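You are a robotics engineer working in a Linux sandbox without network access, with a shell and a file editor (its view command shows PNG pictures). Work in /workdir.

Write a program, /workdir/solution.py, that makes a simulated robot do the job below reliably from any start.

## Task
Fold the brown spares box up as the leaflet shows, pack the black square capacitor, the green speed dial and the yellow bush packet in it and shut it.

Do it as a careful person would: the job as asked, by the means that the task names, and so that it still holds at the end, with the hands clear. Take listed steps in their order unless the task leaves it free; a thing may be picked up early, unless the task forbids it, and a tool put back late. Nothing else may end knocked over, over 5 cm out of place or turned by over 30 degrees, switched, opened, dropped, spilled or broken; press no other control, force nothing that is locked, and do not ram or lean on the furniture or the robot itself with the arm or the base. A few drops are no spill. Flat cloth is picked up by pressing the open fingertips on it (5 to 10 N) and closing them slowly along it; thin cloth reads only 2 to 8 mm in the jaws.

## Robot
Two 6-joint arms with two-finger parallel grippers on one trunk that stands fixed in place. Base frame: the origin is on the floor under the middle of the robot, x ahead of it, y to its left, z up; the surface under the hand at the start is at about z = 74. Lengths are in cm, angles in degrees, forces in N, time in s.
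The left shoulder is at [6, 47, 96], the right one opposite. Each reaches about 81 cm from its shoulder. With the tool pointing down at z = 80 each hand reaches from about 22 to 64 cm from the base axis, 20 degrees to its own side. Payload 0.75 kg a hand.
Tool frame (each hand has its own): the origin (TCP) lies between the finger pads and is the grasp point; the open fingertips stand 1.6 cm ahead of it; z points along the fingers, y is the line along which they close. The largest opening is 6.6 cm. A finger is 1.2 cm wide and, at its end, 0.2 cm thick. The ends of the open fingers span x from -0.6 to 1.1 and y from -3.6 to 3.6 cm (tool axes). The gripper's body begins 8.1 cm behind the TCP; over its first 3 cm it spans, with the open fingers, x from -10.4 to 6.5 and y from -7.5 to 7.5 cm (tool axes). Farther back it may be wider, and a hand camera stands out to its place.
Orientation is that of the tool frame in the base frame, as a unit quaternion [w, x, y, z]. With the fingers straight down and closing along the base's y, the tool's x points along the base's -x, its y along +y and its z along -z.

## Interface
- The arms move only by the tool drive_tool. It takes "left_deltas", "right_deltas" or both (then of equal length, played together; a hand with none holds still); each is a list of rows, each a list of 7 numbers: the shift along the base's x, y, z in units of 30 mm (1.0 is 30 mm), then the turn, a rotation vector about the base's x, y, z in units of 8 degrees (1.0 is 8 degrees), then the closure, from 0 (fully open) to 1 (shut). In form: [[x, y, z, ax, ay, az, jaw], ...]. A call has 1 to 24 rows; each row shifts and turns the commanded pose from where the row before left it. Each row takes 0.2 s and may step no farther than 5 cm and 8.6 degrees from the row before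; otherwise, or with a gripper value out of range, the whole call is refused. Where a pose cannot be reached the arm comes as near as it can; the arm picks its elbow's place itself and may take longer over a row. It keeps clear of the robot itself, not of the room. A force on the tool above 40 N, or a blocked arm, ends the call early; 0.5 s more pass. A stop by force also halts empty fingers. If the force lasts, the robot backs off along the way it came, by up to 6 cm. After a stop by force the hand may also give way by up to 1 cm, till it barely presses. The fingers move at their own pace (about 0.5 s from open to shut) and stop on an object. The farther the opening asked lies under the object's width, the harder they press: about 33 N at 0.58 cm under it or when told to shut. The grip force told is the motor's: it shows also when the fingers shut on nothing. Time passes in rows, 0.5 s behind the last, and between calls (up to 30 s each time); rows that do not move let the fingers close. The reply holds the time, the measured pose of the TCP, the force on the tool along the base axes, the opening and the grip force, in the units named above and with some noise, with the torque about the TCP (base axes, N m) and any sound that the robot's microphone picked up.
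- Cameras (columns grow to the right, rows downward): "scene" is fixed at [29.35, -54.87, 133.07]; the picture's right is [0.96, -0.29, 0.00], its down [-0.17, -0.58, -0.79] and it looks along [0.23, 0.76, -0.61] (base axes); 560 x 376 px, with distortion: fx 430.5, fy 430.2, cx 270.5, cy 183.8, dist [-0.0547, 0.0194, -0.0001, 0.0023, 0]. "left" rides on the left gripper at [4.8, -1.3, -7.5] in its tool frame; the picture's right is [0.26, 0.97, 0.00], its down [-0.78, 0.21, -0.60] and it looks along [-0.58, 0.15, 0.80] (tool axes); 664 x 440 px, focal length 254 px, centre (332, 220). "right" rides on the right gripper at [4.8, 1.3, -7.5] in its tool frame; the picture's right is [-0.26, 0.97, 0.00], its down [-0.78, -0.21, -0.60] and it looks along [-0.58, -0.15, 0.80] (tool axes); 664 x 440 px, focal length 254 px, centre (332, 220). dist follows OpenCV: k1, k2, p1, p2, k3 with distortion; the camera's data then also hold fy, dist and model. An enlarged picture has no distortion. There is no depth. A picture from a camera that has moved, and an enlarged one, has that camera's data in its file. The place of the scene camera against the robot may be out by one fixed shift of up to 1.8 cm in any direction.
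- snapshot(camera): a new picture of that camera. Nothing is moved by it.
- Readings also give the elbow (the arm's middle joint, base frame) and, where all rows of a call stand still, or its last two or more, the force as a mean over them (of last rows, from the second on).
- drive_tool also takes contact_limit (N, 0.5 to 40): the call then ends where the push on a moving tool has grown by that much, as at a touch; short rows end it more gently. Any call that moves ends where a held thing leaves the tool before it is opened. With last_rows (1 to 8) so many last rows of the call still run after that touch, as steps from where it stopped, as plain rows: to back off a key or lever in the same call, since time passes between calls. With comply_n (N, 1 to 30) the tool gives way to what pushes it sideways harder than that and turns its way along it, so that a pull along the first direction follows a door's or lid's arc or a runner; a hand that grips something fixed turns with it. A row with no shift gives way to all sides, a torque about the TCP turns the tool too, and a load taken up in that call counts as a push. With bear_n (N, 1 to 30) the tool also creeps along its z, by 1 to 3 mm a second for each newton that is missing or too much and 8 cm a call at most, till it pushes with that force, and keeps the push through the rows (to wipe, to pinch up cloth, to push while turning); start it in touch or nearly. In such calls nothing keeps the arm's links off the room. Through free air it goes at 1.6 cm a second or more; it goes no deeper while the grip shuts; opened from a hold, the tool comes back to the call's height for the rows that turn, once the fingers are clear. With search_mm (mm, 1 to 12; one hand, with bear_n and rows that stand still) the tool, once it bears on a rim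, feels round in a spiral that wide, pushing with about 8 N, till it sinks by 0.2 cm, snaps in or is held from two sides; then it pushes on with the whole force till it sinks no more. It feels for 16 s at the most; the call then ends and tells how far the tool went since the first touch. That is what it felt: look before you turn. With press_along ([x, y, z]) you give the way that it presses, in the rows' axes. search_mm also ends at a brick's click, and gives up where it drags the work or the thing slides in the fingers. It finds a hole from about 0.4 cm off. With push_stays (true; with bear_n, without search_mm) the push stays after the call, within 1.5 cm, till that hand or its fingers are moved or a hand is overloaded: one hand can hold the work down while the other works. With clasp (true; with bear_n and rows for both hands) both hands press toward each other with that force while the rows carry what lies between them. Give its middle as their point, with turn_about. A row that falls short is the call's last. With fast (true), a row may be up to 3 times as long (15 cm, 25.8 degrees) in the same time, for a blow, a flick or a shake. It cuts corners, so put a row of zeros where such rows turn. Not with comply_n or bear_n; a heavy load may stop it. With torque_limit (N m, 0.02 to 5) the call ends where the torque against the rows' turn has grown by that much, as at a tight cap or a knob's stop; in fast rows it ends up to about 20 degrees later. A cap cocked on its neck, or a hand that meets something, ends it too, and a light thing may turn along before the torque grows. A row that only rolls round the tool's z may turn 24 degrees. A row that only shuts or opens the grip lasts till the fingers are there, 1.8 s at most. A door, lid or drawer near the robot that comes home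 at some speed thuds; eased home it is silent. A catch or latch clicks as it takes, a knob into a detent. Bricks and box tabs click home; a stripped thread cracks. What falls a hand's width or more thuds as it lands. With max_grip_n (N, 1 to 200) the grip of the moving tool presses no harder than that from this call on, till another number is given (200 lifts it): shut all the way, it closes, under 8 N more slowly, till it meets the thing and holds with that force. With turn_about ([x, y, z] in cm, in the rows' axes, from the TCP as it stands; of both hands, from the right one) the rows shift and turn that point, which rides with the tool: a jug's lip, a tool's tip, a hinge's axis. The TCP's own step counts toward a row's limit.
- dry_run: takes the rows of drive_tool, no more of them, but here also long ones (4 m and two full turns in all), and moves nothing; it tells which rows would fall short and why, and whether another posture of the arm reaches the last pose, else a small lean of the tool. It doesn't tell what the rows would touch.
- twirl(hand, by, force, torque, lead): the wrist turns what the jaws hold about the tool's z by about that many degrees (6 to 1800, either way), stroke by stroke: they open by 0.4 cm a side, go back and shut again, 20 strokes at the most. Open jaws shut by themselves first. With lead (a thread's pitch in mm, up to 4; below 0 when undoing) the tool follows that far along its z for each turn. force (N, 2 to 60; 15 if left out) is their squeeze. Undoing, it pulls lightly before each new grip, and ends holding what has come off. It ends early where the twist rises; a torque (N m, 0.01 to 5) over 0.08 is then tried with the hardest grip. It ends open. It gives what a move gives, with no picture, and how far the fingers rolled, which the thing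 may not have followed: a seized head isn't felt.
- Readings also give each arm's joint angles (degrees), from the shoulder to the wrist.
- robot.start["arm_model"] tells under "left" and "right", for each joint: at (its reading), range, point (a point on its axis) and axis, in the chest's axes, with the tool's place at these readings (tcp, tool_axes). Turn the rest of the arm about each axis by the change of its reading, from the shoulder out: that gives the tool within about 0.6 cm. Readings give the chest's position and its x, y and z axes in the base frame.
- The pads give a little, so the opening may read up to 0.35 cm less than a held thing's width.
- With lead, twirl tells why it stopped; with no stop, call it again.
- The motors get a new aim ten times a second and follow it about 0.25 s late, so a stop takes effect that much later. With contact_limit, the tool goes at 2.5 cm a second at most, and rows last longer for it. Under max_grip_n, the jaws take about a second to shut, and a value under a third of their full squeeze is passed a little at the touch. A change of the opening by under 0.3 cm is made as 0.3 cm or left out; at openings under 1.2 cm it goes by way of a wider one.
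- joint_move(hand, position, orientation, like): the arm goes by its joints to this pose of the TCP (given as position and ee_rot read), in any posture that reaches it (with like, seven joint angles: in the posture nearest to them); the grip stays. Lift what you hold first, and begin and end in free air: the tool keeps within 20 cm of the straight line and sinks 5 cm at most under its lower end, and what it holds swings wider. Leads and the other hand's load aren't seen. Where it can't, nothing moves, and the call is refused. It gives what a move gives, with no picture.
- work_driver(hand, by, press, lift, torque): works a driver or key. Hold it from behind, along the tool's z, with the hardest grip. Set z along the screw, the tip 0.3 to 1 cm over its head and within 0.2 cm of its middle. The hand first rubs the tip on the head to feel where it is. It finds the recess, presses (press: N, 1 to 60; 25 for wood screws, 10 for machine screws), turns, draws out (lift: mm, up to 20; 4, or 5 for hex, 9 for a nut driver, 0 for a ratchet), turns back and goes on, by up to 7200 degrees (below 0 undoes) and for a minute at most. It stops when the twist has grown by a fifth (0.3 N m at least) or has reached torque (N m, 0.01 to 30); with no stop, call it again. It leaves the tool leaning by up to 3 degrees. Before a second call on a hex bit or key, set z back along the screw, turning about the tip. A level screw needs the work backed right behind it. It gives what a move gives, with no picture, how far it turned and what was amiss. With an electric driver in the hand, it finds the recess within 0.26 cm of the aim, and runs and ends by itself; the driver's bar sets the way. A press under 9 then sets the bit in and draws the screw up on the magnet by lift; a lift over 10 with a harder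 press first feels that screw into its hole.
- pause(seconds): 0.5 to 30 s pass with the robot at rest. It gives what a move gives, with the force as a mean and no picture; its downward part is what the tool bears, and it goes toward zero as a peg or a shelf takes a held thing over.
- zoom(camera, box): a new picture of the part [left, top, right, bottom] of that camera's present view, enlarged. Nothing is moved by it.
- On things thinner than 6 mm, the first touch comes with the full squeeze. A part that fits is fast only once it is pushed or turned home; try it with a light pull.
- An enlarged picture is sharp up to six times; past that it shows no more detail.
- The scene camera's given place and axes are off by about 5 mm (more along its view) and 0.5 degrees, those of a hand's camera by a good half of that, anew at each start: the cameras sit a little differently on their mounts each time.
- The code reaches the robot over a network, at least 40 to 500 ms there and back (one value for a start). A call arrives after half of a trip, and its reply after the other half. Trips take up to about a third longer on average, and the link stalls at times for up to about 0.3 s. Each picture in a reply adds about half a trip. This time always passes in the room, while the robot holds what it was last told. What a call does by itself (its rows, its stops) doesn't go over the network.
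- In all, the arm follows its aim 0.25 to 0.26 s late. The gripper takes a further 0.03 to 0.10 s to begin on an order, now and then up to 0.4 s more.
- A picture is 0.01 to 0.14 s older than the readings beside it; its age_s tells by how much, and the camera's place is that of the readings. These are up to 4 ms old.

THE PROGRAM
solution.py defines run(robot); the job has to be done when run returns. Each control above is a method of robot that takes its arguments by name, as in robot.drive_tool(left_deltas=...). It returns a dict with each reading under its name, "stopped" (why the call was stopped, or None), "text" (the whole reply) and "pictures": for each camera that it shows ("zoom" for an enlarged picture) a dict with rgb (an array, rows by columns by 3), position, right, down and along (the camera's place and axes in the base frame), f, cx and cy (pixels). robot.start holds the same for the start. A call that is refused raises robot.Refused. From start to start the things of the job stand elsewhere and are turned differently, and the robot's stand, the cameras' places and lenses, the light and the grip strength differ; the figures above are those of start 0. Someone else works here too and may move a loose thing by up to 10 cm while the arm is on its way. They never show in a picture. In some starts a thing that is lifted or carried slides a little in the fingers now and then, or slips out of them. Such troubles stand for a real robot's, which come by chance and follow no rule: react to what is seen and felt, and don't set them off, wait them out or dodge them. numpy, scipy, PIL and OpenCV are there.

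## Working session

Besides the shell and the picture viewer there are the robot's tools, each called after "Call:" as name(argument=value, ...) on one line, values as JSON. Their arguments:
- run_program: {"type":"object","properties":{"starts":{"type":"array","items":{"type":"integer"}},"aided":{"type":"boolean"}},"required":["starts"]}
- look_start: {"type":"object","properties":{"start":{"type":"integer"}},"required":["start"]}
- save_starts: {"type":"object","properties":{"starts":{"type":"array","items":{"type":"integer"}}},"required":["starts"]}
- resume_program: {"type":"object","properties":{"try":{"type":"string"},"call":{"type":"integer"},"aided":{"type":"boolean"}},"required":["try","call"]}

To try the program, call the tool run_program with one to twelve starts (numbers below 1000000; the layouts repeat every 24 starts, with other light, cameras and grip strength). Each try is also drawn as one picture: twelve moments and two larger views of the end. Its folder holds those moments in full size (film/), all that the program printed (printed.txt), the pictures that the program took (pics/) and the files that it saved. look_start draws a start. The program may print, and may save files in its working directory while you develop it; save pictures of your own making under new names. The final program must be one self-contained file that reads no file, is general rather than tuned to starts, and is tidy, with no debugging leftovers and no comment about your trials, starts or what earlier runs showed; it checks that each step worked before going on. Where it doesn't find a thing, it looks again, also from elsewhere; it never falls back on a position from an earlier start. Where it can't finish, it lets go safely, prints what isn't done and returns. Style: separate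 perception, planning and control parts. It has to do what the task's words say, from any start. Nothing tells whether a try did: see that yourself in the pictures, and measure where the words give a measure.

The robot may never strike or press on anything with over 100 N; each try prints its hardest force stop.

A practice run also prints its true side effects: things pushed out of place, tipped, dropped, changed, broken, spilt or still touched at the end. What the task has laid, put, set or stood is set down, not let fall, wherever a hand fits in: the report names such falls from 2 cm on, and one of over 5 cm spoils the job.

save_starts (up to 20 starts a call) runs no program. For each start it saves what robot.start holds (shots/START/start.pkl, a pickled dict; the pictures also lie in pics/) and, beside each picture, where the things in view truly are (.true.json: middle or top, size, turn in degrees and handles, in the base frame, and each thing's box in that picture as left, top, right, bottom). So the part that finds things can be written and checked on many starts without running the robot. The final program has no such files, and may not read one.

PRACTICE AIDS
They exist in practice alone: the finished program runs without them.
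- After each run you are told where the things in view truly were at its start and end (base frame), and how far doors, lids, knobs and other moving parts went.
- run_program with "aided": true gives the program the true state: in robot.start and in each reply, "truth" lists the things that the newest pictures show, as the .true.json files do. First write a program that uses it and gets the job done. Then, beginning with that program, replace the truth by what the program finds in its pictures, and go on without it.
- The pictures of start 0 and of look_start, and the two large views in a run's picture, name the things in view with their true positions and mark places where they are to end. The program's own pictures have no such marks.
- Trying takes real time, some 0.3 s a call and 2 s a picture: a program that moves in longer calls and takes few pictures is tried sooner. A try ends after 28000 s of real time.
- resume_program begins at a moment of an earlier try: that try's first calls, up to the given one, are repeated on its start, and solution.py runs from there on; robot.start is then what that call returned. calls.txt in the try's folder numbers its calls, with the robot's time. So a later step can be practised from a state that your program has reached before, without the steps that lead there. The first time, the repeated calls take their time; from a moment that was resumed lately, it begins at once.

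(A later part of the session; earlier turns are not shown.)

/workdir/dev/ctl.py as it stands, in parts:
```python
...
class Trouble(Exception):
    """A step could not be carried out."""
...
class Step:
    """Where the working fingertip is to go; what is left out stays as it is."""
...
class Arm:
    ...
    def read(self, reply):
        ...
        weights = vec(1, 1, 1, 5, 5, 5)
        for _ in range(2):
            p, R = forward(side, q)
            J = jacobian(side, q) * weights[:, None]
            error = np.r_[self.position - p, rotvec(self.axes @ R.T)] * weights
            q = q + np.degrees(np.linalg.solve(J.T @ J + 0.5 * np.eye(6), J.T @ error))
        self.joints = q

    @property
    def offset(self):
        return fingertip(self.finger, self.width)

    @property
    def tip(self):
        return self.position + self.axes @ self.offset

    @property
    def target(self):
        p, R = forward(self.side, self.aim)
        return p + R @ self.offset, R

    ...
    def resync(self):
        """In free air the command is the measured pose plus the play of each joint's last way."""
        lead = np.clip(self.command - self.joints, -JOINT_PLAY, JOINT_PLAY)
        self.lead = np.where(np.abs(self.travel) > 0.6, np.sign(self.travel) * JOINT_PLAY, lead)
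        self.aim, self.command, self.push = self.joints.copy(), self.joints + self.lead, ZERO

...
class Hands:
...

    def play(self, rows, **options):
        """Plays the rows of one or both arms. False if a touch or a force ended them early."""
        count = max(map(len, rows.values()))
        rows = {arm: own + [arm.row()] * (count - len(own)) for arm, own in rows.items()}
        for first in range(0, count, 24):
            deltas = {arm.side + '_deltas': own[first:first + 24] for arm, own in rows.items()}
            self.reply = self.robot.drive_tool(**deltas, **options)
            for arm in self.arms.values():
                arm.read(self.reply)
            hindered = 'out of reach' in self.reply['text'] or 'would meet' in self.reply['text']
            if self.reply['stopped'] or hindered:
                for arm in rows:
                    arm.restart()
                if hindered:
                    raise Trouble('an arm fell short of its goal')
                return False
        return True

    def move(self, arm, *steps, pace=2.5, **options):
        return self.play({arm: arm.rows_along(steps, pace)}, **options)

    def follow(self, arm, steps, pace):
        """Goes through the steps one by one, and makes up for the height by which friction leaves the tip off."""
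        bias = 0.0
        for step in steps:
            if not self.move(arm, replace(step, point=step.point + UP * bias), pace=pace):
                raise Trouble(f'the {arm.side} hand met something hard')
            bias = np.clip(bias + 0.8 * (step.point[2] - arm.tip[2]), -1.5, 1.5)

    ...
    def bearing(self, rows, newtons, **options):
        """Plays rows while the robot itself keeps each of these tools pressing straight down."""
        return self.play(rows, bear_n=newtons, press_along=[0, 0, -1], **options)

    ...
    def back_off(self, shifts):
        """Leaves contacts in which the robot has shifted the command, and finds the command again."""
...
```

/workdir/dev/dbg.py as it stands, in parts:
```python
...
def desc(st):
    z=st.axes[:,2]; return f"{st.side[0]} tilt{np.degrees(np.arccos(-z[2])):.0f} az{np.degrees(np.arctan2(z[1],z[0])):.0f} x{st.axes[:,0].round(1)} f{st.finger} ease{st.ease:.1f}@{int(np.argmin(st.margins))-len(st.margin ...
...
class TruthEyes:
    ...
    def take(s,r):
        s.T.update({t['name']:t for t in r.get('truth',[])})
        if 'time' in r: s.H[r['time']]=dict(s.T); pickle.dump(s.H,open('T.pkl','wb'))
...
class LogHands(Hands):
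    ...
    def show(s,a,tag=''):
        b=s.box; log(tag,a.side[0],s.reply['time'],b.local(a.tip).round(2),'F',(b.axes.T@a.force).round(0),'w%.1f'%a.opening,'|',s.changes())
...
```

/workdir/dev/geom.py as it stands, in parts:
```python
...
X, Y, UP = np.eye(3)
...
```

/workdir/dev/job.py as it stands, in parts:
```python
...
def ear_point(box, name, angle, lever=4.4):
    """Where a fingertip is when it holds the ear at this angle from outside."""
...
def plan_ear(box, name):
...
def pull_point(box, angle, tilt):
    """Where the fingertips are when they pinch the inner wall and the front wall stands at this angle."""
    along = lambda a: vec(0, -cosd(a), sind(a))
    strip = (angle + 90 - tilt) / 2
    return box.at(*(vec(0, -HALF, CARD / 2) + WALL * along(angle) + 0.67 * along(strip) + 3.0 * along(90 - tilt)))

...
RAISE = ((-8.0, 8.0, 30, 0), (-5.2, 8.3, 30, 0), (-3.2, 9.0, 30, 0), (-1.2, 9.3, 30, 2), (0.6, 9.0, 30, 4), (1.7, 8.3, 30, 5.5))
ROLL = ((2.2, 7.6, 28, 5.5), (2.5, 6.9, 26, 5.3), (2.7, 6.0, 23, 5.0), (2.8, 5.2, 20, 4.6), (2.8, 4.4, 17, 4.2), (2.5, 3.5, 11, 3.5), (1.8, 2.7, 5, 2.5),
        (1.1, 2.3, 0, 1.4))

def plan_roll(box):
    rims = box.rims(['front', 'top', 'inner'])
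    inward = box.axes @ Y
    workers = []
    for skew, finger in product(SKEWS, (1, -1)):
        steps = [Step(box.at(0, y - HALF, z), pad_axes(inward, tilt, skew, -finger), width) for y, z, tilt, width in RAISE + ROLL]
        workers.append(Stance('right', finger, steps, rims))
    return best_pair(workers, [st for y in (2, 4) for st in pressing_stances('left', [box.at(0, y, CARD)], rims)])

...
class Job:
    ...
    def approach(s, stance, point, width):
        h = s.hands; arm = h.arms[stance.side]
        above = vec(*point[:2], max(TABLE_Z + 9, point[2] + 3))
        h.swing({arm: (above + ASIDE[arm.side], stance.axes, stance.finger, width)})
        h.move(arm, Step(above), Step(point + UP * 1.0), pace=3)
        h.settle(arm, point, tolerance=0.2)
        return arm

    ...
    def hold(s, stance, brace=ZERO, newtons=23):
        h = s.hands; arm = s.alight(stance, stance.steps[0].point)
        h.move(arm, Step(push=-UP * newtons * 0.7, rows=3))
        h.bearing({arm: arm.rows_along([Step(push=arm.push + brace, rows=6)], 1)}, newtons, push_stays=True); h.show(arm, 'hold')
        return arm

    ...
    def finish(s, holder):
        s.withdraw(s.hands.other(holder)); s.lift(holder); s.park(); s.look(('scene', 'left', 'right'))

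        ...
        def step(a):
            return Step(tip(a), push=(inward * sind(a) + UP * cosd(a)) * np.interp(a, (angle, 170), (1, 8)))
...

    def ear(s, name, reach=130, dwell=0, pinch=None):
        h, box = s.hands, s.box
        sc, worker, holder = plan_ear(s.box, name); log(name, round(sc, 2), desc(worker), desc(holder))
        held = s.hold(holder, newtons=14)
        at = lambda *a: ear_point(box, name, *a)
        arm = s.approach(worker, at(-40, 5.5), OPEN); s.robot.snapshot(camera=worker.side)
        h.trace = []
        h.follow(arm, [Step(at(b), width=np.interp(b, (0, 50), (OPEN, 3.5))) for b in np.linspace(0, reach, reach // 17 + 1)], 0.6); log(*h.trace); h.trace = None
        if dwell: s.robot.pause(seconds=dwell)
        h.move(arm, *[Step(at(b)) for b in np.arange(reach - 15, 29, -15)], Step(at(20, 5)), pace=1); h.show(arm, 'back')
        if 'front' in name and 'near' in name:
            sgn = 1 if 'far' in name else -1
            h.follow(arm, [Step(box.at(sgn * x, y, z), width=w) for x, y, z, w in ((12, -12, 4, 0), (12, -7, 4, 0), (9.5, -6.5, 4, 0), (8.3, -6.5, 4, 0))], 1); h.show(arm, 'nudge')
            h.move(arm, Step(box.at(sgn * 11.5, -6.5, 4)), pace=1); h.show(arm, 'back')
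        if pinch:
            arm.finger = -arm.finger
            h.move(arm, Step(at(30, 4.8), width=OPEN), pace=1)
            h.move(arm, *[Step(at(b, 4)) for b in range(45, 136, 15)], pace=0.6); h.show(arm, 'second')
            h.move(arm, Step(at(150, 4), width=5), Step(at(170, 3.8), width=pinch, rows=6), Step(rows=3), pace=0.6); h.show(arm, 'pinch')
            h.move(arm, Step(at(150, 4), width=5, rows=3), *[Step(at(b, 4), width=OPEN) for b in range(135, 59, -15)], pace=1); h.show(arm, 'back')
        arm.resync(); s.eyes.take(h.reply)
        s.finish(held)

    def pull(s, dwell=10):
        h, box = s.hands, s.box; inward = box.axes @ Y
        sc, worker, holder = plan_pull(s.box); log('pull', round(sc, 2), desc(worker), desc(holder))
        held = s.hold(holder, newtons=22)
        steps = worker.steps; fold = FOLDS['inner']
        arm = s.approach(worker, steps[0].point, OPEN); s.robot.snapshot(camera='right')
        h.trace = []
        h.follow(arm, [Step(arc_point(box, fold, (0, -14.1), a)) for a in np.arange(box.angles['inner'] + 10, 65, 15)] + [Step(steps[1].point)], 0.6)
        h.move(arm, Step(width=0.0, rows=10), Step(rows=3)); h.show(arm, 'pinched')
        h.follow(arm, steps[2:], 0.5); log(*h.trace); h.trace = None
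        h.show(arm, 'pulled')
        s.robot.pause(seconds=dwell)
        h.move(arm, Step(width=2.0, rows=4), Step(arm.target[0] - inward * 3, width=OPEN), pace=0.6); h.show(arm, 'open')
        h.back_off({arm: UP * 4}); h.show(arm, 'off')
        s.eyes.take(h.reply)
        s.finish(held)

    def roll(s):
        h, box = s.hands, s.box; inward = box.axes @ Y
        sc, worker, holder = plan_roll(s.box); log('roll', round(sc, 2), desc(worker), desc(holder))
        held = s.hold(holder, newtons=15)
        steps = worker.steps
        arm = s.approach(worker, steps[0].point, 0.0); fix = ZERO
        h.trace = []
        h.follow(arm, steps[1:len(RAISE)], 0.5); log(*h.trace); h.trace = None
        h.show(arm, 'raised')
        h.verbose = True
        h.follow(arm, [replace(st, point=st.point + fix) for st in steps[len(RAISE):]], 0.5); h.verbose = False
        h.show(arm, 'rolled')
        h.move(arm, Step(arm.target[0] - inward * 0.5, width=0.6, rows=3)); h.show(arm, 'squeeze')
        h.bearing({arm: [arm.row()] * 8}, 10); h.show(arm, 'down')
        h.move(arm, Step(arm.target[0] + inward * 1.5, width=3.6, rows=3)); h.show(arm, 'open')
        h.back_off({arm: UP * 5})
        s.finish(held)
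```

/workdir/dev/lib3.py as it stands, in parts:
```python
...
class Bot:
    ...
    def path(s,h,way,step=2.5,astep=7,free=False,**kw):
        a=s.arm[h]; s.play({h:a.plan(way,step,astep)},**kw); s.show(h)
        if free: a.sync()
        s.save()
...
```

```bash
cd /workdir
python - <<'E'
s=open('/workdir/dev/job.py').read()
a=s.index("    def ear(s, name"); b=s.index("    def pull(s")
s=s[:a]+'''    def ear(s, name, reach=130, dwell=0, nudge=False):
        h, box = s.hands, s.box
        sc, worker, holder = plan_ear(s.box, name); log(name, round(sc, 2), desc(worker), desc(holder))
        held = s.hold(holder, newtons=14)
        at = lambda *a: ear_point(box, name, *a)
        arm = s.approach(worker, at(-40, 5.5), OPEN); s.robot.snapshot(camera=worker.side)
        if reach:
            h.trace = []
            h.follow(arm, [Step(at(b), width=np.interp(b, (0, 50), (OPEN, 3.5))) for b in np.linspace(0, reach, reach // 17 + 1)], 0.6); log(*h.trace); h.trace = None
            if dwell: s.robot.pause(seconds=dwell)
            h.move(arm, *[Step(at(b)) for b in np.arange(reach - 15, 29, -15)], Step(at(20, 5)), pace=1); h.show(arm, 'back')
        if nudge:
            sx, sy = (1 if 'far' in name else -1), (1 if 'back' in name else -1)
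            h.follow(arm, [Step(box.at(sx * x, sy * y, 4), width=0) for x, y in ((12, 12), (12, 6.5), (9.5, 6), (8.0, 6))], 1); h.show(arm, 'nudge')
            h.move(arm, Step(box.at(sx * 11.5, sy * 6, 4)), pace=0.6); h.show(arm, 'back')
        arm.resync(); s.eyes.take(h.reply)
        s.finish(held)

'''+s[b:]
open('/workdir/dev/job.py','w').write(s)
E
cat > solution.py <<'E'
import sys; sys.path.insert(0,'/workdir/dev')
from job import *
def run(robot):
    j=Job(robot,'045_start20')
    j.ear('far back ear',0,nudge=True)
    j.ear('near back ear',0,nudge=True)
    j.pull()
    j.roll()
E
```

```text
(no output)
```

Call:
resume_program(try="045_start20", call=418, aided=true)

```text
start 20: the program crashed; ended at 952 s after 119 calls; force stops 2, the hardest at 40 N; side effects: parcel is still touched; parcel roll is still touched; parcel inner is still touched; picture: runs/050_start20/film.png
truly, at the start (base frame, cm): brown spares box middle [32.2, 10.9, 74.1], turned -4.0 degrees; black square capacitor middle [59.7, 26.1, 74.9], turned -129.0 degrees; brown spares box inside top [32.2, 11.0, 74.3], turned -4.0 degrees; green speed dial middle [59.6, 6.0, 74.9], turned 142.0 degrees; yellow bush packet middle [53.8, 14.3, 74.9], turned 174.0 degrees; brown spares box inner wall middle [31.0, -5.8, 74.1], turned to -0.0 degrees (shut 90.0, open 0.0); brown spares box wall top middle [31.2, -2.9, 74.1], turned to -0.0 degrees (shut 90.0, open 0.0); brown spares box front wall middle [31.4, 0.1, 74.1], turned to -0.0 degrees (shut 90.0, open 0.0); brown spares box right front ear middle [42.2, -0.7, 74.1], turned to -0.0 degrees (shut 90.0, open 0.0); brown spares box left front ear middle [20.7, 1.0, 74.1], turned to -0.0 degrees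 (shut 90.0, open 0.0); brown spares box right side middle [43.0, 10.1, 74.1], turned to -0.0 degrees (shut 90.0, open 0.0); brown spares box right lid wing middle [43.6, 31.5, 74.1], turned to 0.0 degrees (shut 90.0, open 0.0); brown spares box lid middle [33.8, 31.9, 74.1], turned to 0.0 degrees (shut 90.0, open 0.0); small folded blue t-shirt middle [40.0, -32.0, 77.1], turned -89.0 degrees; brown spares box right back ear middle [43.8, 20.8, 74.1], turned to 0.0 degrees (shut 90.0, open 0.0); brown spares box back wall middle [33.0, 21.7, 74.1], turned to -0.0 degrees (shut 90.0, open 0.0)
truly, at the end (base frame, cm): brown spares box middle [37.7, 13.7, 74.1], turned 7.0 degrees; black square capacitor middle [59.7, 26.1, 74.9], turned -129.0 degrees; brown spares box inside top [37.7, 13.8, 74.3], turned 7.0 degrees; green speed dial middle [59.6, 6.0, 74.9], turned 142.0 degrees; yellow bush packet middle [54.3, 14.3, 74.9], turned 178.0 degrees; brown spares box wall top middle [38.7, 6.0, 79.8], turned to 15.9 degrees (shut 90.0, open 0.0); brown spares box inner wall middle [38.3, 8.7, 80.0], turned to 72.4 degrees (shut 90.0, open 0.0); brown spares box front wall middle [38.7, 5.7, 76.8], turned to 93.1 degrees (shut 90.0, open 0.0); brown spares box back wall middle [36.3, 24.4, 74.1], turned to 0.0 degrees (shut 90.0, open 0.0); brown spares box left back ear middle [31.0, 20.6, 77.3], turned to 91.9 degrees (shut 90.0, open 0.0); brown spares box right back ear middle [42.5, 21.9, 77.3], turned to 95.8 degrees (shut 90.0, open 0.0); brown spares box left front ear middle [32.7, 5.9, 77.3], turned to 104.5 degrees (shut 90.0, open 0.0); brown spares box left side middle [29.1, 12.6, 76.8], turned to 78.5 degrees (shut 90.0, open 0.0); brown spares box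 right side middle [46.3, 14.7, 76.8], turned to 78.5 degrees (shut 90.0, open 0.0); brown spares box lid middle [35.0, 34.6, 74.1], turned to -0.0 degrees (shut 90.0, open 0.0); brown spares box left lid wing middle [25.3, 33.7, 74.2], turned to 0.1 degrees (shut 90.0, open 0.0)
truly, parts that move: brown spares box inner wall turns from 90 (shut) to 0 (open) degrees: -0 at the start, -0 to 72.4 on the way, 72.4 at the end; brown spares box wall top turns from 90 (shut) to 0 (open) degrees: -0 at the start, -3 to 20.5 on the way, 15.9 at the end; brown spares box front wall turns from 90 (shut) to 0 (open) degrees: -0 at the start, -0 to 94.5 on the way, 93.1 at the end; brown spares box right front ear turns from 90 (shut) to 0 (open) degrees: -0 at the start, -0 to 109.2 on the way, 104.9 at the end; brown spares box left front ear turns from 90 (shut) to 0 (open) degrees: -0 at the start, -0 to 109.3 on the way, 104.5 at the end; brown spares box right side turns from 90 (shut) to 0 (open) degrees: -0 at the start, -0 to 92 on the way, 78.5 at the end; brown spares box right lid wing turns from 90 (shut) to 0 (open) degrees: 0 at the start, 0 to 0.1 on the way, 0.1 at the end; brown spares box lid turns from 90 (shut) to 0 (open) degrees: 0 at the start, -0.1 to 0.1 on the way, -0 at the end
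Traceback (most recent call last):
  File "solution.py", line 8, in run
    j.roll()
    ~~~~~~^^
  File "/workdir/dev/job.py", line 267, in roll
    h.follow(arm, [replace(st, point=st.point + fix) for st in steps[len(RAISE):]], 0.5); h.verbose = False
    ~~~~~~~~^^^^^^^^^^^^^^^^^^^^^^^^^^^^^^^^^^^^^^^^^^^^^^^^^^^^^^^^^^^^^^^^^^^^^^^^^^^^
  File "/workdir/dev/ctl.py", line 170, in follow
    raise Trouble(f'the {arm.side} hand met something hard')
ctl.Trouble: the right hand met something hard
```

```bash
cd /workdir; dev/L 1 500
```

```text
## runs/050_start20
LOOK 764.1 box(38.1,9.1,6) inner=25 ns=71 nfe=70 nbe=92 fs=74 ffe=66 fbe=96
far back ear 1.15 l tilt16 az-123 x[-0.1  1.  -0.2] f1 ease1.1@-1 r tilt15 az95 x[-0.7  0.7  0.2] f0 ease1.2@-1
hold r 781.5 [ -1.72 -10.69   0.28] F [ 1.  2. 14.] w0.0 | IW=25 LFE=70 RFE=66 LS=71 RS=74 LBE=92 RBE=96 box[38.3,9.4] y6.0
nudge l 794.2 [8.48 6.74 3.93] F [ 8. -4. -3.] w0.0 | RS=92 BW=-1 box[38.0,9.5] y7.0
back l 796.1 [11.46  6.    3.66] F [-5.  4.  1.] w0.0 | RS=82
LOOK 805.0 box(37.9,9.4,7) inner=25 ns=71 nfe=70 nbe=92 fs=82 ffe=66 fbe=96
near back ear 0.04 l tilt16 az-44 x[-0.1  1.  -0.2] f-1 ease0.0@-3 r tilt15 az57 x[-1.  -0.2 -0.2] f0 ease0.8@-6
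hold r 819.4 [ 2.08 -3.15  0.35] F [ 5.  6. 14.] w0.0 | box[37.9,9.5] y7.0
nudge l 830.5 [-8.48  5.89  4.05] F [-8.  8.  7.] w0.0 | LS=92 box[37.9,9.4] y7.0
back l 832.4 [-11.32   5.96   3.65] F [ 1. -3. -2.] w0.0 | LS=84
LOOK 840.4 box(37.9,9.4,7) inner=25 ns=84 nfe=70 nbe=92 fs=82 ffe=66 fbe=96
pull 0.89 r tilt19 az58 x[-1.  -0.1 -0.2] f-1 ease1.3@-7 l tilt23 az-90 x[-0.6 -0.7  0.3] f0 ease1.0@-1
hold l 858.2 [ 0.03 -0.16  0.51] F [-5.  5. 26.] w0.0 | box[38.0,9.4] y7.0
pinched r 874.3 [  0.2  -14.56   3.43] F [7. 8. 1.] w0.2 | 
(-18.7,1.6)[] (-18.2,2.5)[IW=32 WT=3 FW=1] (-17.0,3.6)[IW=38 WT=6 FW=7] (-15.5,3.6)[IW=47 WT=9 FW=10] (-14.6,3.4)[IW=49 WT=10 FW=14 box[38.0,9.3] y7.0] (-14.3,4.0)[IW=46 WT=9 FW=19] (-13.9,4.9)[IW=40 WT=7 FW=29 RFE=67 RS=79 LFE=71 LS=82 box[37.9,9.3] y7.0] (-13.3,6.0)[IW=32 WT=5 FW=42 RFE=70 LFE=74 RS=75 LS=78 box[37.8,9.1] y5.0] (-12.7,6.9)[IW=24 WT=2 FW=52 RFE=74 LFE=77 RS=72 LS=76 box[37.7,8.9] y5.0] (-12.1,7.6)[IW=22 FW=57 RFE=76 LFE=78 LS=75 BW=2 box[37.7,8.8,74.4] y5.0 t2] (-11.5,8.2)[IW=1
pulled r 887.3 [ 0.26 -8.1   8.87] F [ -8. -11. -10.] w0.2 | 
TXT 899.0 ['stopped in row 2 (left hand): the force on the tool passed its limit at 40 N (the readings are from after the stop); the commanded pose is now the measured one']
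open r 899.0 [  0.47 -11.17   9.14] F [1. 1. 0.] w1.0 | IW=20 WT=2 FW=64 RFE=80 LFE=81 box[37.6,12.3] y7.0
off r 901.1 [  0.34 -11.29  12.26] F [-0.  1. -4.] w6.6 | FW=50 IW=19 RFE=73 LFE=76 WT=1 box[37.4,13.6] y7.0
LOOK 909.6 box(37.4,13.6,7) front=50 top=1 inner=19 ns=75 nfe=76 nbe=92 fs=72 ffe=73 fbe=96
roll 0.65 r tilt38 az55 x[-0.9  0.1 -0.4] f1 ease0.6@-1 l tilt23 az-84 x[ 0.7 -0.6  0.3] f0 ease0.9@-1
hold l 925.7 [0.01 3.86 0.52] F [-1.  2. 17.] w0.0 | LFE=75 box[37.6,13.5] y7.0
(-13.7,8.0)[WT=2 FW=52 LFE=76 RFE=74] (-11.6,8.8)[IW=21 FW=63 LFE=80 RFE=79] (-9.8,9.3)[IW=22 FW=75 LFE=85 RFE=84] (-8.1,8.9)[IW=23 WT=3 FW=85 LFE=88 RFE=88] (-6.8,8.7)[IW=31 WT=6 FW=90 LFE=90 RFE=92]
raised r 941.0 [ 0.35 -6.81  8.71] F [-3. -3.  3.] w5.4 | 
 r 942.3 [ 0.44 -6.13  7.92] F [-3. -5.  6.] w5.5 | WT=8 IW=44 FW=91 LFE=93 RFE=96
 r 944.1 [ 0.45 -5.58  7.27] F [-3. -4.  7.] w5.2 | WT=13 IW=53 FW=92 LFE=99 RFE=100 LS=76 RS=74
 r 946.0 [ 0.48 -5.19  6.87] F [-6. -8. 15.] w4.9 | WT=17 IW=57 FW=94 LFE=106 RFE=105 RS=75
 r 947.5 [ 0.7  -4.84  6.67] F [-11. -16.  24.] w4.6 | WT=19 IW=59 RFE=107 LFE=108 RS=76 box[37.6,13.6] y7.0
 r 948.8 [ 0.96 -4.56  6.51] F [-13. -17.  28.] w4.2 | WT=20 IW=61 RFE=109 LFE=109 LS=77 RS=77
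 r 950.0 [ 0.99 -4.59  6.4 ] F [-11. -16.  29.] w3.5 | IW=64 LS=78 RS=78
TXT 951.4 ['stopped in row 3 (right hand): the force on the tool passed its limit at 40 N (the readings are from after the stop); the commanded pose is now the measured one']
 r 951.4 [ 1.25 -5.08  6.31] F [3. 3. 2.] w4.2 | WT=16 IW=71 FW=93 RFE=105 LFE=106 box[37.7,13.6] y7.0
    h.follow(arm, [replace(st, point=st.point + fix) for st in steps[len(RAISE):]], 0.5); h.verbose = False
    ~~~~~~~~^^^^^^^^^^^^^^^^^^^^^^^^^^^^^^^^^^^^^^^^^^^^^^^^^^^^^^^^^^^^^^^^^^^^^^^^^^^^
  File "/workdir/dev/ctl.py", line 170, in follow
    raise Trouble(f'the {arm.side} hand met something hard')
```

```bash
cd /workdir
sed -i 's/+ 3.0 \* along(90 - tilt)/+ np.interp(angle, (0, 25), (3.0, 2.1)) * along(90 - tilt)/' dev/job.py
cat > solution.py <<'E'
import sys; sys.path.insert(0,'/workdir/dev')
from job import *
def run(robot):
    j=Job(robot,'046_start20')
    j.ear('far back ear',0,nudge=True)
    j.ear('near back ear',0,nudge=True)
    j.roll()
E
```

```text
(no output)
```

Call:
resume_program(try="046_start20", call=458, aided=true)

```text
start 20: the program crashed; ended at 962 s after 81 calls; force stops 0; side effects: parcel is still touched; parcel front is still touched; parcel inner is still touched; picture: runs/051_start20/film.png
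truly, at the start (base frame, cm): brown spares box middle [32.2, 10.9, 74.1], turned -4.0 degrees; black square capacitor middle [59.7, 26.1, 74.9], turned -129.0 degrees; brown spares box inside top [32.2, 11.0, 74.3], turned -4.0 degrees; green speed dial middle [59.6, 6.0, 74.9], turned 142.0 degrees; yellow bush packet middle [53.8, 14.3, 74.9], turned 174.0 degrees; brown spares box inner wall middle [31.0, -5.8, 74.1], turned to -0.0 degrees (shut 90.0, open 0.0); brown spares box wall top middle [31.2, -2.9, 74.1], turned to -0.0 degrees (shut 90.0, open 0.0); brown spares box front wall middle [31.4, 0.1, 74.1], turned to -0.0 degrees (shut 90.0, open 0.0); brown spares box right front ear middle [42.2, -0.7, 74.1], turned to -0.0 degrees (shut 90.0, open 0.0); brown spares box left front ear middle [20.7, 1.0, 74.1], turned to -0.0 degrees (shut 90.0, open 0.0); brown spares box right side middle [43.0, 10.1, 74.1], turned to -0.0 degrees (shut 90.0, open 0.0); brown spares box right lid wing middle [43.6, 31.5, 74.1], turned to 0.0 degrees (shut 90.0, open 0.0); brown spares box lid middle [33.8, 31.9, 74.1], turned to 0.0 degrees (shut 90.0, open 0.0); small folded blue t-shirt middle [40.0, -32.0, 77.1], turned -89.0 degrees; brown spares box right back ear middle [43.8, 20.8, 74.1], turned to 0.0 degrees (shut 90.0, open 0.0); brown spares box back wall middle [33.0, 21.7, 74.1], turned to -0.0 degrees (shut 90.0, open 0.0)
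truly, at the end (base frame, cm): brown spares box middle [38.5, 9.5, 74.1], turned 6.0 degrees; black square capacitor middle [59.7, 26.1, 74.9], turned -129.0 degrees; brown spares box inside top [38.5, 9.6, 74.3], turned 6.0 degrees; green speed dial middle [59.6, 6.0, 74.9], turned 142.0 degrees; yellow bush packet middle [54.3, 14.3, 74.9], turned 178.0 degrees; brown spares box wall top middle [39.3, 1.5, 79.8], turned to 12.5 degrees (shut 90.0, open 0.0); brown spares box inner wall middle [39.1, 3.9, 79.0], turned to 101.5 degrees (shut 90.0, open 0.0); brown spares box front wall middle [39.4, 1.4, 76.8], turned to 90.6 degrees (shut 90.0, open 0.0); brown spares box back wall middle [37.4, 20.2, 74.1], turned to 0.0 degrees (shut 90.0, open 0.0); brown spares box left back ear middle [32.1, 16.6, 77.2], turned to 91.9 degrees (shut 90.0, open 0.0); brown spares box right back ear middle [43.3, 17.5, 77.2], turned to 95.9 degrees (shut 90.0, open 0.0); brown spares box left front ear middle [33.7, 1.2, 77.2], turned to 91.2 degrees (shut 90.0, open 0.0); brown spares box left side middle [30.0, 8.6, 76.8], turned to 81.4 degrees (shut 90.0, open 0.0); brown spares box right side middle [47.0, 10.4, 76.8], turned to 81.3 degrees (shut 90.0, open 0.0); brown spares box lid middle [36.3, 30.5, 74.2], turned to -0.0 degrees (shut 90.0, open 0.0); brown spares box left lid wing middle [26.6, 29.8, 74.2], turned to 0.1 degrees (shut 90.0, open 0.0)
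truly, parts that move: brown spares box inner wall turns from 90 (shut) to 0 (open) degrees: -0 at the start, -0 to 101.5 on the way, 101.5 at the end; brown spares box wall top turns from 90 (shut) to 0 (open) degrees: -0 at the start, -0 to 14.1 on the way, 12.5 at the end; brown spares box front wall turns from 90 (shut) to 0 (open) degrees: -0 at the start, -0 to 91 on the way, 90.6 at the end; brown spares box right front ear turns from 90 (shut) to 0 (open) degrees: -0 at the start, -0 to 92.6 on the way, 91.2 at the end; brown spares box left front ear turns from 90 (shut) to 0 (open) degrees: -0 at the start, -0 to 93.6 on the way, 91.2 at the end; brown spares box right side turns from 90 (shut) to 0 (open) degrees: -0 at the start, -0 to 92 on the way, 81.3 at the end; brown spares box right lid wing turns from 90 (shut) to 0 (open) degrees: 0 at the start, 0 to 0.1 on the way, 0.1 at the end; brown spares box lid turns from 90 (shut) to 0 (open) degrees: 0 at the start, 0 to 0 on the way, -0 at the end
Traceback (most recent call last):
  File "solution.py", line 7, in run
    j.roll()
    ~~~~~~^^
  File "/workdir/dev/job.py", line 267, in roll
    h.follow(arm, [replace(st, point=st.point + fix) for st in steps[len(RAISE):]], 0.5); h.verbose = False
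    ~~~~~~~~^^^^^^^^^^^^^^^^^^^^^^^^^^^^^^^^^^^^^^^^^^^^^^^^^^^^^^^^^^^^^^^^^^^^^^^^^^^^
  File "/workdir/dev/ctl.py", line 170, in follow
    raise Trouble(f'the {arm.side} hand met something hard')
ctl.Trouble: the right hand met something hard
```

```bash
cd /workdir; dev/L 1 500
```

```text
## runs/051_start20
LOOK 836.7 box(38.3,8.7,5) front=50 top=1 inner=19 ns=71 nfe=73 nbe=92 fs=71 ffe=73 fbe=96
far back ear 1.18 l tilt22 az-111 x[-0.1  0.9 -0.3] f1 ease1.2@-1 r tilt23 az64 x[0.9 0.4 0.3] f0 ease1.2@-1
hold r 855.8 [-3.87  3.49  0.33] F [ 0.  1. 15.] w0.0 | LS=71 LBE=92 LFE=72 RBE=96 FW=50 RS=71 WT=1 RFE=72 IW=19 box[38.5,9.0] y5.0
nudge l 868.7 [8.86 6.91 3.85] F [12. -3. -4.] w0.0 | RS=92 LFE=71 FW=47 RFE=88 box[38.4,9.2] y6.0 t1
back l 870.6 [11.54  6.15  3.84] F [-5.  3.  1.] w0.0 | RS=82 RFE=79 box[38.3,9.2] y6.0
LOOK 881.2 box(38.3,9.1,6) front=47 top=1 inner=19 ns=71 nfe=71 nbe=92 fs=82 ffe=79 fbe=96
near back ear 0.04 l tilt16 az-45 x[-0.1  1.  -0.2] f-1 ease0.0@-3 r tilt15 az57 x[-1.  -0.2 -0.2] f0 ease0.7@-1
hold r 895.6 [ 2.36 -2.73  0.35] F [ 4.  4. 14.] w0.0 | box[38.5,9.5] y6.0
nudge l 908.4 [-8.26  5.95  4.06] F [-3.  5.  3.] w0.0 | LS=92 RS=81 LFE=88
back l 910.3 [-11.38   6.03   3.93] F [ 1. -3. -2.] w0.0 | LS=84 LFE=81
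LOOK 918.3 box(38.5,9.5,6) front=47 top=1 inner=19 ns=84 nfe=81 nbe=92 fs=81 ffe=79 fbe=96
roll 0.78 r tilt32 az73 x[-1.   0.  -0.2] f1 ease1.2@-1 l tilt45 az-86 x[ 1.   0.1 -0. ] f0 ease0.8@-1
hold l 937.5 [-0.05  4.13  0.56] F [-2.  1. 19.] w0.0 | box[38.5,9.4] y6.0
(-13.6,8.1)[FW=52 LS=82 RFE=80 RS=80 box[38.5,9.5] y6.0] (-11.7,8.8)[IW=20 WT=2 FW=62 LS=81 RFE=82 LFE=83 RS=79] (-9.7,9.3)[IW=22 FW=74 RFE=85 LFE=86 LS=80 RS=78] (-7.9,9.0)[IW=23 WT=3 FW=85 RFE=88 LFE=88] (-6.8,8.5)[WT=5 IW=30 FW=90 RFE=90 LFE=90]
raised r 952.6 [ 0.41 -6.83  8.49] F [-2. -4.  4.] w5.5 | 
 r 954.0 [ 0.45 -6.19  7.84] F [-3. -4.  5.] w5.5 | WT=9 IW=41 FW=91 RFE=92 LFE=91
 r 955.7 [ 0.45 -5.68  7.15] F [-3. -2.  5.] w5.2 | WT=14 IW=53 RFE=93 LFE=92
 r 957.5 [ 0.47 -5.46  6.2 ] F [-4. -4.  8.] w4.9 | WT=12 IW=77 RFE=92 LFE=93
 r 958.7 [ 0.67 -5.21  5.92] F [-5. -7. 13.] w4.6 | IW=83 LFE=94
 r 960.0 [ 0.93 -4.83  5.35] F [-5. -6. 17.] w4.4 | IW=92 LFE=93 RS=80
TXT 962.1 ['stopped in row 3 (right hand): the held thing left the tool; the commanded pose is now the measured one']
 r 962.1 [ 0.98 -4.89  4.85] F [-2. -3.  4.] w3.5 | IW=102 RFE=91 LFE=91 LS=81 RS=81
    h.follow(arm, [replace(st, point=st.point + fix) for st in steps[len(RAISE):]], 0.5); h.verbose = False
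    ~~~~~~~~^^^^^^^^^^^^^^^^^^^^^^^^^^^^^^^^^^^^^^^^^^^^^^^^^^^^^^^^^^^^^^^^^^^^^^^^^^^^
  File "/workdir/dev/ctl.py", line 170, in follow
    raise Trouble(f'the {arm.side} hand met something hard')
```

```bash
cd /workdir; python - <<'E'
s=open('/workdir/dev/ctl.py').read()
s=s.replace("""            if not self.move(arm, replace(step, point=step.point + UP * bias), pace=pace):
                raise Trouble(f'the {arm.side} hand met something hard')
""","""            if not self.move(arm, replace(step, point=step.point + UP * bias), pace=pace) and self.overloaded:
                raise Trouble(f'the {arm.side} hand met something hard')
""")
s=s.replace("""    def play(self, rows, **options):""","""    @property
    def overloaded(self):
        return bool(self.reply['stopped']) and 'held thing' not in self.reply['stopped']

    def play(self, rows, **options):""")
open('/workdir/dev/ctl.py','w').write(s)
E
dev/C 051_start20 918.3
cat > solution.py <<'E'
import sys; sys.path.insert(0,'/workdir/dev')
from job import *
def run(robot):
    j=Job(robot,'051_start20')
    j.roll()
E
```

```text
511 918.3 s drive_tool
512 918.5 s snapshot
513 918.9 s snapshot
514 919.2 s snapshot
```

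Call:
resume_program(try="051_start20", call=514, aided=true)

```text
start 20: the program ran to its end; ended at 987 s after 39 calls; force stops 0; side effects: none; picture: runs/052_start20/film.png
truly, at the start (base frame, cm): brown spares box middle [32.2, 10.9, 74.1], turned -4.0 degrees; black square capacitor middle [59.7, 26.1, 74.9], turned -129.0 degrees; brown spares box inside top [32.2, 11.0, 74.3], turned -4.0 degrees; green speed dial middle [59.6, 6.0, 74.9], turned 142.0 degrees; yellow bush packet middle [53.8, 14.3, 74.9], turned 174.0 degrees; brown spares box inner wall middle [31.0, -5.8, 74.1], turned to -0.0 degrees (shut 90.0, open 0.0); brown spares box wall top middle [31.2, -2.9, 74.1], turned to -0.0 degrees (shut 90.0, open 0.0); brown spares box front wall middle [31.4, 0.1, 74.1], turned to -0.0 degrees (shut 90.0, open 0.0); brown spares box right front ear middle [42.2, -0.7, 74.1], turned to -0.0 degrees (shut 90.0, open 0.0); brown spares box left front ear middle [20.7, 1.0, 74.1], turned to -0.0 degrees (shut 90.0, open 0.0); brown spares box right side middle [43.0, 10.1, 74.1], turned to -0.0 degrees (shut 90.0, open 0.0); brown spares box right lid wing middle [43.6, 31.5, 74.1], turned to 0.0 degrees (shut 90.0, open 0.0); brown spares box lid middle [33.8, 31.9, 74.1], turned to 0.0 degrees (shut 90.0, open 0.0); small folded blue t-shirt middle [40.0, -32.0, 77.1], turned -89.0 degrees; brown spares box right back ear middle [43.8, 20.8, 74.1], turned to 0.0 degrees (shut 90.0, open 0.0); brown spares box back wall middle [33.0, 21.7, 74.1], turned to -0.0 degrees (shut 90.0, open 0.0)
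truly, at the end (base frame, cm): brown spares box middle [38.7, 9.4, 74.2], turned 6.0 degrees; black square capacitor middle [59.7, 26.1, 74.9], turned -129.0 degrees; brown spares box inside top [38.7, 9.5, 74.3], turned 6.0 degrees; green speed dial middle [59.6, 6.0, 74.9], turned 142.0 degrees; yellow bush packet middle [54.3, 14.3, 74.9], turned 178.0 degrees; brown spares box inner wall middle [39.7, -0.3, 80.6], turned to 70.6 degrees (shut 90.0, open 0.0); brown spares box lid middle [36.6, 30.4, 74.1], turned to -0.0 degrees (shut 90.0, open 0.0); brown spares box left back ear middle [32.4, 16.5, 77.1], turned to 91.9 degrees (shut 90.0, open 0.0); brown spares box wall top middle [39.9, -2.2, 78.6], turned to 17.8 degrees (shut 90.0, open 0.0); brown spares box left lid wing middle [26.8, 29.7, 74.2], turned to 0.1 degrees (shut 90.0, open 0.0); brown spares box right back ear middle [43.6, 17.4, 77.2], turned to 95.9 degrees (shut 90.0, open 0.0); brown spares box back wall middle [37.6, 20.1, 74.2], turned to -0.0 degrees (shut 90.0, open 0.0); brown spares box lid flap middle [35.6, 40.2, 74.2], turned to 0.1 degrees (shut 90.0, open 0.0); brown spares box right lid wing middle [46.2, 31.7, 74.2], turned to 0.1 degrees (shut 90.0, open 0.0); brown spares box left front ear middle [34.0, 0.6, 77.1], turned to 82.3 degrees (shut 90.0, open 0.0); small folded blue t-shirt middle [40.0, -32.0, 77.1], turned -89.0 degrees
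truly, parts that move: brown spares box inner wall turns from 90 (shut) to 0 (open) degrees: -0 at the start, -0 to 122.9 on the way, 70.6 at the end; brown spares box wall top turns from 90 (shut) to 0 (open) degrees: -0 at the start, -0 to 36.5 on the way, 17.8 at the end; brown spares box front wall turns from 90 (shut) to 0 (open) degrees: -0 at the start, -0 to 91 on the way, 51.1 at the end; brown spares box right front ear turns from 90 (shut) to 0 (open) degrees: -0 at the start, -0 to 92.5 on the way, 80.7 at the end; brown spares box left front ear turns from 90 (shut) to 0 (open) degrees: -0 at the start, -0 to 93.6 on the way, 82.3 at the end; brown spares box right side turns from 90 (shut) to 0 (open) degrees: -0 at the start, -0 to 92 on the way, 81.7 at the end; brown spares box right lid wing turns from 90 (shut) to 0 (open) degrees: 0 at the start, 0 to 0.1 on the way, 0.1 at the end; brown spares box lid turns from 90 (shut) to 0 (open) degrees: 0 at the start, 0 to 0 on the way, -0 at the end
```

```bash
cd /workdir; dev/L 1 300 | tail -n +6
```

```text
raised r 952.2 [ 0.48 -6.66  8.56] F [-3. -2.  3.] w5.5 | 
 r 953.4 [ 0.5  -6.13  8.  ] F [-2. -3.  4.] w5.5 | WT=9 IW=40 FW=91 RFE=92 LFE=91
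 r 955.1 [ 0.55 -5.57  7.22] F [-3. -4.  6.] w5.2 | WT=14 IW=54 LFE=92
 r 956.4 [ 0.54 -5.37  6.28] F [-4. -5.  8.] w4.9 | WT=12 IW=76 LFE=93
 r 957.7 [ 0.78 -5.11  5.92] F [-6. -8. 13.] w4.6 | IW=83 LFE=94
 r 959.5 [ 1.03 -4.72  5.2 ] F [-4. -4. 15.] w4.1 | WT=11 IW=95 RFE=91 LFE=92 RS=80
 r 961.5 [ 1.07 -4.92  4.57] F [-2. -4. 18.] w3.6 | WT=12 IW=105 LFE=91 LS=82 RS=82
 r 962.8 [ 1.09 -5.55  4.09] F [-6. -7. 23.] w3.2 | WT=16 IW=110 FW=90 RFE=90 LFE=90 LS=83 RS=83
 r 963.9 [ 1.13 -6.2   3.82] F [-6. -8. 22.] w2.9 | WT=21 IW=112 RFE=91 LFE=91 LS=84 RS=84
rolled r 963.9 [ 1.13 -6.2   3.82] F [-6. -8. 22.] w2.9 | 
squeeze r 965.3 [ 1.13 -6.89  3.78] F [-2. -2. 20.] w2.4 | WT=26 IW=116 RFE=90 LFE=90 LS=85 RS=85
down r 967.8 [ 1.11 -7.33  3.72] F [-2. -3. 14.] w1.5 | WT=36 IW=123 LS=86 RS=86
open r 970.6 [ 1.03 -5.78  3.8 ] F [-1. -2.  1.] w3.6 | WT=28 IW=111 FW=88 RFE=89 LFE=89 LS=87 RS=87
LOOK 985.8 box(38.7,9.4,6) front=47 top=18 inner=71 ns=84 nfe=82 nbe=92 fs=81 ffe=79 fbe=96
```

```bash
cd /workdir
python - <<'E'
s=open('/workdir/dev/job.py').read()
a=s.index("ROLL = ("); b=s.index("def plan_roll")
s=s[:a]+'''ROLL = ((2.2, 7.6, 28, 5.5), (2.5, 6.9, 26, 5.3), (2.8, 6.0, 23, 5.0), (3.0, 5.0, 19, 4.6), (3.2, 4.0, 14, 4.2), (3.2, 3.0, 9, 3.9), (3.0, 2.0, 4, 3.6),
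        (2.7, 1.4, 0, 3.2))

'''+s[b:]
a=s.index("        h.move(arm, Step(arm.target[0] - inward * 0.5, width=0.6"); b=s.index("        h.back_off({arm: UP * 5})")
s=s[:a]+'''        arm.finger = -arm.finger
        h.move(arm, Step(width=0.0, rows=8), Step(rows=4)); h.show(arm, 'squeeze')
        h.bearing({arm: [arm.row()] * 8}, 10); h.show(arm, 'down')
        for _ in range(2):
            h.move(arm, Step(width=2.0, rows=3), Step(rows=2)); h.show(arm, 'open')
            h.move(arm, Step(width=0.0, rows=3), Step(rows=4)); h.show(arm, 'squeeze')
            h.bearing({arm: [arm.row()] * 8}, 20); h.show(arm, 'down')
            h.bearing({arm: [arm.row()] * 8}, 2); h.show(arm, 'light')
        h.move(arm, Step(arm.target[0] - inward * 0.8, width=3.6, rows=3)); h.show(arm, 'open')
'''+s[b:]
open('/workdir/dev/job.py','w').write(s)
E
```

```text
(no output)
```

Call:
resume_program(try="051_start20", call=514, aided=true)

```text
start 20: the program ran to its end; ended at 1003 s after 46 calls; force stops 0; side effects: none; picture: runs/053_start20/film.png
truly, at the start (base frame, cm): brown spares box middle [32.2, 10.9, 74.1], turned -4.0 degrees; black square capacitor middle [59.7, 26.1, 74.9], turned -129.0 degrees; brown spares box inside top [32.2, 11.0, 74.3], turned -4.0 degrees; green speed dial middle [59.6, 6.0, 74.9], turned 142.0 degrees; yellow bush packet middle [53.8, 14.3, 74.9], turned 174.0 degrees; brown spares box inner wall middle [31.0, -5.8, 74.1], turned to -0.0 degrees (shut 90.0, open 0.0); brown spares box wall top middle [31.2, -2.9, 74.1], turned to -0.0 degrees (shut 90.0, open 0.0); brown spares box front wall middle [31.4, 0.1, 74.1], turned to -0.0 degrees (shut 90.0, open 0.0); brown spares box right front ear middle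 [42.2, -0.7, 74.1], turned to -0.0 degrees (shut 90.0, open 0.0); brown spares box left front ear middle [20.7, 1.0, 74.1], turned to -0.0 degrees (shut 90.0, open 0.0); brown spares box right side middle [43.0, 10.1, 74.1], turned to -0.0 degrees (shut 90.0, open 0.0); brown spares box right lid wing middle [43.6, 31.5, 74.1], turned to 0.0 degrees (shut 90.0, open 0.0); brown spares box lid middle [33.8, 31.9, 74.1], turned to 0.0 degrees (shut 90.0, open 0.0); small folded blue t-shirt middle [40.0, -32.0, 77.1], turned -89.0 degrees; brown spares box right back ear middle [43.8, 20.8, 74.1], turned to 0.0 degrees (shut 90.0, open 0.0); brown spares box back wall middle [33.0, 21.7, 74.1], turned to -0.0 degrees (shut 90.0, open 0.0)
truly, at the end (base frame, cm): brown spares box middle [38.6, 9.2, 74.2], turned 5.0 degrees; black square capacitor middle [59.7, 26.1, 74.9], turned -129.0 degrees; brown spares box inside top [38.6, 9.3, 74.3], turned 5.0 degrees; green speed dial middle [59.6, 6.0, 74.9], turned 142.0 degrees; yellow bush packet middle [54.3, 14.3, 74.9], turned 178.0 degrees; brown spares box wall top middle [39.7, -2.3, 78.6], turned to 33.7 degrees (shut 90.0, open 0.0); brown spares box inner wall middle [39.4, 0.1, 80.0], turned to 71.3 degrees (shut 90.0, open 0.0); brown spares box lid middle [36.7, 30.2, 74.1], turned to -0.0 degrees (shut 90.0, open 0.0); brown spares box left back ear middle [32.4, 16.4, 77.1], turned to 91.9 degrees (shut 90.0, open 0.0); brown spares box left lid wing middle [26.9, 29.7, 74.2], turned to 0.1 degrees (shut 90.0, open 0.0); brown spares box right back ear middle [43.5, 17.2, 77.2], turned to 95.8 degrees (shut 90.0, open 0.0); brown spares box lid flap middle [35.8, 40.0, 74.2], turned to 0.1 degrees (shut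 90.0, open 0.0); brown spares box back wall middle [37.6, 20.0, 74.2], turned to -0.0 degrees (shut 90.0, open 0.0); brown spares box left front ear middle [33.8, 0.5, 77.1], turned to 82.3 degrees (shut 90.0, open 0.0); small folded blue t-shirt middle [40.0, -32.0, 77.1], turned -89.0 degrees; brown spares box right lid wing middle [46.3, 31.4, 74.2], turned to 0.1 degrees (shut 90.0, open 0.0)
truly, parts that move: brown spares box inner wall turns from 90 (shut) to 0 (open) degrees: -0 at the start, -0 to 123 on the way, 71.3 at the end; brown spares box wall top turns from 90 (shut) to 0 (open) degrees: -0 at the start, -0 to 59.8 on the way, 33.7 at the end; brown spares box front wall turns from 90 (shut) to 0 (open) degrees: -0 at the start, -0 to 91 on the way, 51.2 at the end; brown spares box right front ear turns from 90 (shut) to 0 (open) degrees: -0 at the start, -0 to 92.7 on the way, 80.7 at the end; brown spares box left front ear turns from 90 (shut) to 0 (open) degrees: -0 at the start, -0 to 93.6 on the way, 82.3 at the end; brown spares box right side turns from 90 (shut) to 0 (open) degrees: -0 at the start, -0 to 87.9 on the way, 81.7 at the end; brown spares box right lid wing turns from 90 (shut) to 0 (open) degrees: 0 at the start, 0 to 0.1 on the way, 0.1 at the end; brown spares box lid turns from 90 (shut) to 0 (open) degrees: 0 at the start, 0 to 0 on the way, -0 at the end
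```

```bash
cd /workdir; dev/L 1 300 | tail -n +6
```

```text
raised r 951.2 [ 0.37 -6.79  8.54] F [-3. -4.  4.] w5.5 | 
 r 952.3 [ 0.37 -6.14  7.88] F [-3. -4.  4.] w5.5 | WT=9 IW=42 FW=91 RFE=92 LFE=91
 r 953.4 [ 0.4  -5.74  7.19] F [-4. -5.  5.] w5.5 | WT=14 IW=53 RFE=93 LFE=93
 r 954.8 [ 0.43 -5.5   6.19] F [-6. -8. 10.] w5.1 | WT=12 IW=77 RFE=92
 r 956.1 [ 0.71 -5.07  5.84] F [-5. -7. 13.] w4.8 | IW=84 LFE=94 RS=79
 r 957.7 [ 1.05 -4.39  5.06] F [-4. -5. 18.] w4.2 | WT=11 IW=96 RFE=91 LFE=92 RS=80
 r 959.5 [ 1.1  -4.53  4.34] F [-5. -9. 23.] w4.0 | IW=103 WT=14 LFE=91 LS=82 RS=82
 r 961.3 [ 1.24 -4.74  3.61] F [-6. -9. 24.] w3.8 | IW=108 WT=20 LS=83 RS=83
 r 963.0 [ 1.33 -5.09  2.81] F [ -7. -10.  23.] w3.4 | IW=112 WT=28 FW=90 LS=84 RS=84
rolled r 963.0 [ 1.33 -5.09  2.81] F [ -7. -10.  23.] w3.4 | 
squeeze r 966.1 [ 1.27 -8.04  2.09] F [8. 9. 8.] w0.8 | IW=123 FW=91 WT=56 RFE=90 LFE=90 LS=87 RS=87 box[38.6,9.3] y6.0
down r 968.5 [ 1.27 -8.05  2.05] F [ 4.  5. 12.] w0.8 | IW=120 FW=90 WT=59 LS=88 RS=88
open r 970.2 [ 0.56 -8.77  0.35] F [-5. -8. 10.] w2.0 | IW=118 WT=51
squeeze r 972.3 [ 0.43 -8.13  0.39] F [ 7. 12.  3.] w0.8 | IW=121 WT=58 box[38.5,9.2] y5.0
down r 974.6 [ 0.47 -8.11  0.37] F [-7. -7. 22.] w0.8 | IW=120 WT=60
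light r 976.9 [ 0.43 -8.14  0.39] F [6. 8. 4.] w0.8 | 
open r 978.7 [ 0.59 -8.87  0.36] F [-6. -9. 15.] w1.9 | IW=117 WT=54
squeeze r 980.8 [ 0.57 -8.12  0.4 ] F [ 9. 11.  4.] w0.8 | IW=121 WT=59 box[38.6,9.2] y5.0
down r 983.1 [ 0.61 -8.1   0.37] F [-5. -5. 21.] w0.8 | IW=120 WT=60
light r 985.5 [ 0.56 -8.14  0.39] F [4. 6. 4.] w0.8 | 
open r 986.8 [ 0.82 -9.77  0.31] F [ -8. -10.  17.] w3.4 | FW=89 IW=111 WT=51
LOOK 1001.9 box(38.6,9.2,5) front=51 top=34 inner=71 ns=84 nfe=82 nbe=92 fs=81 ffe=79 fbe=96
```

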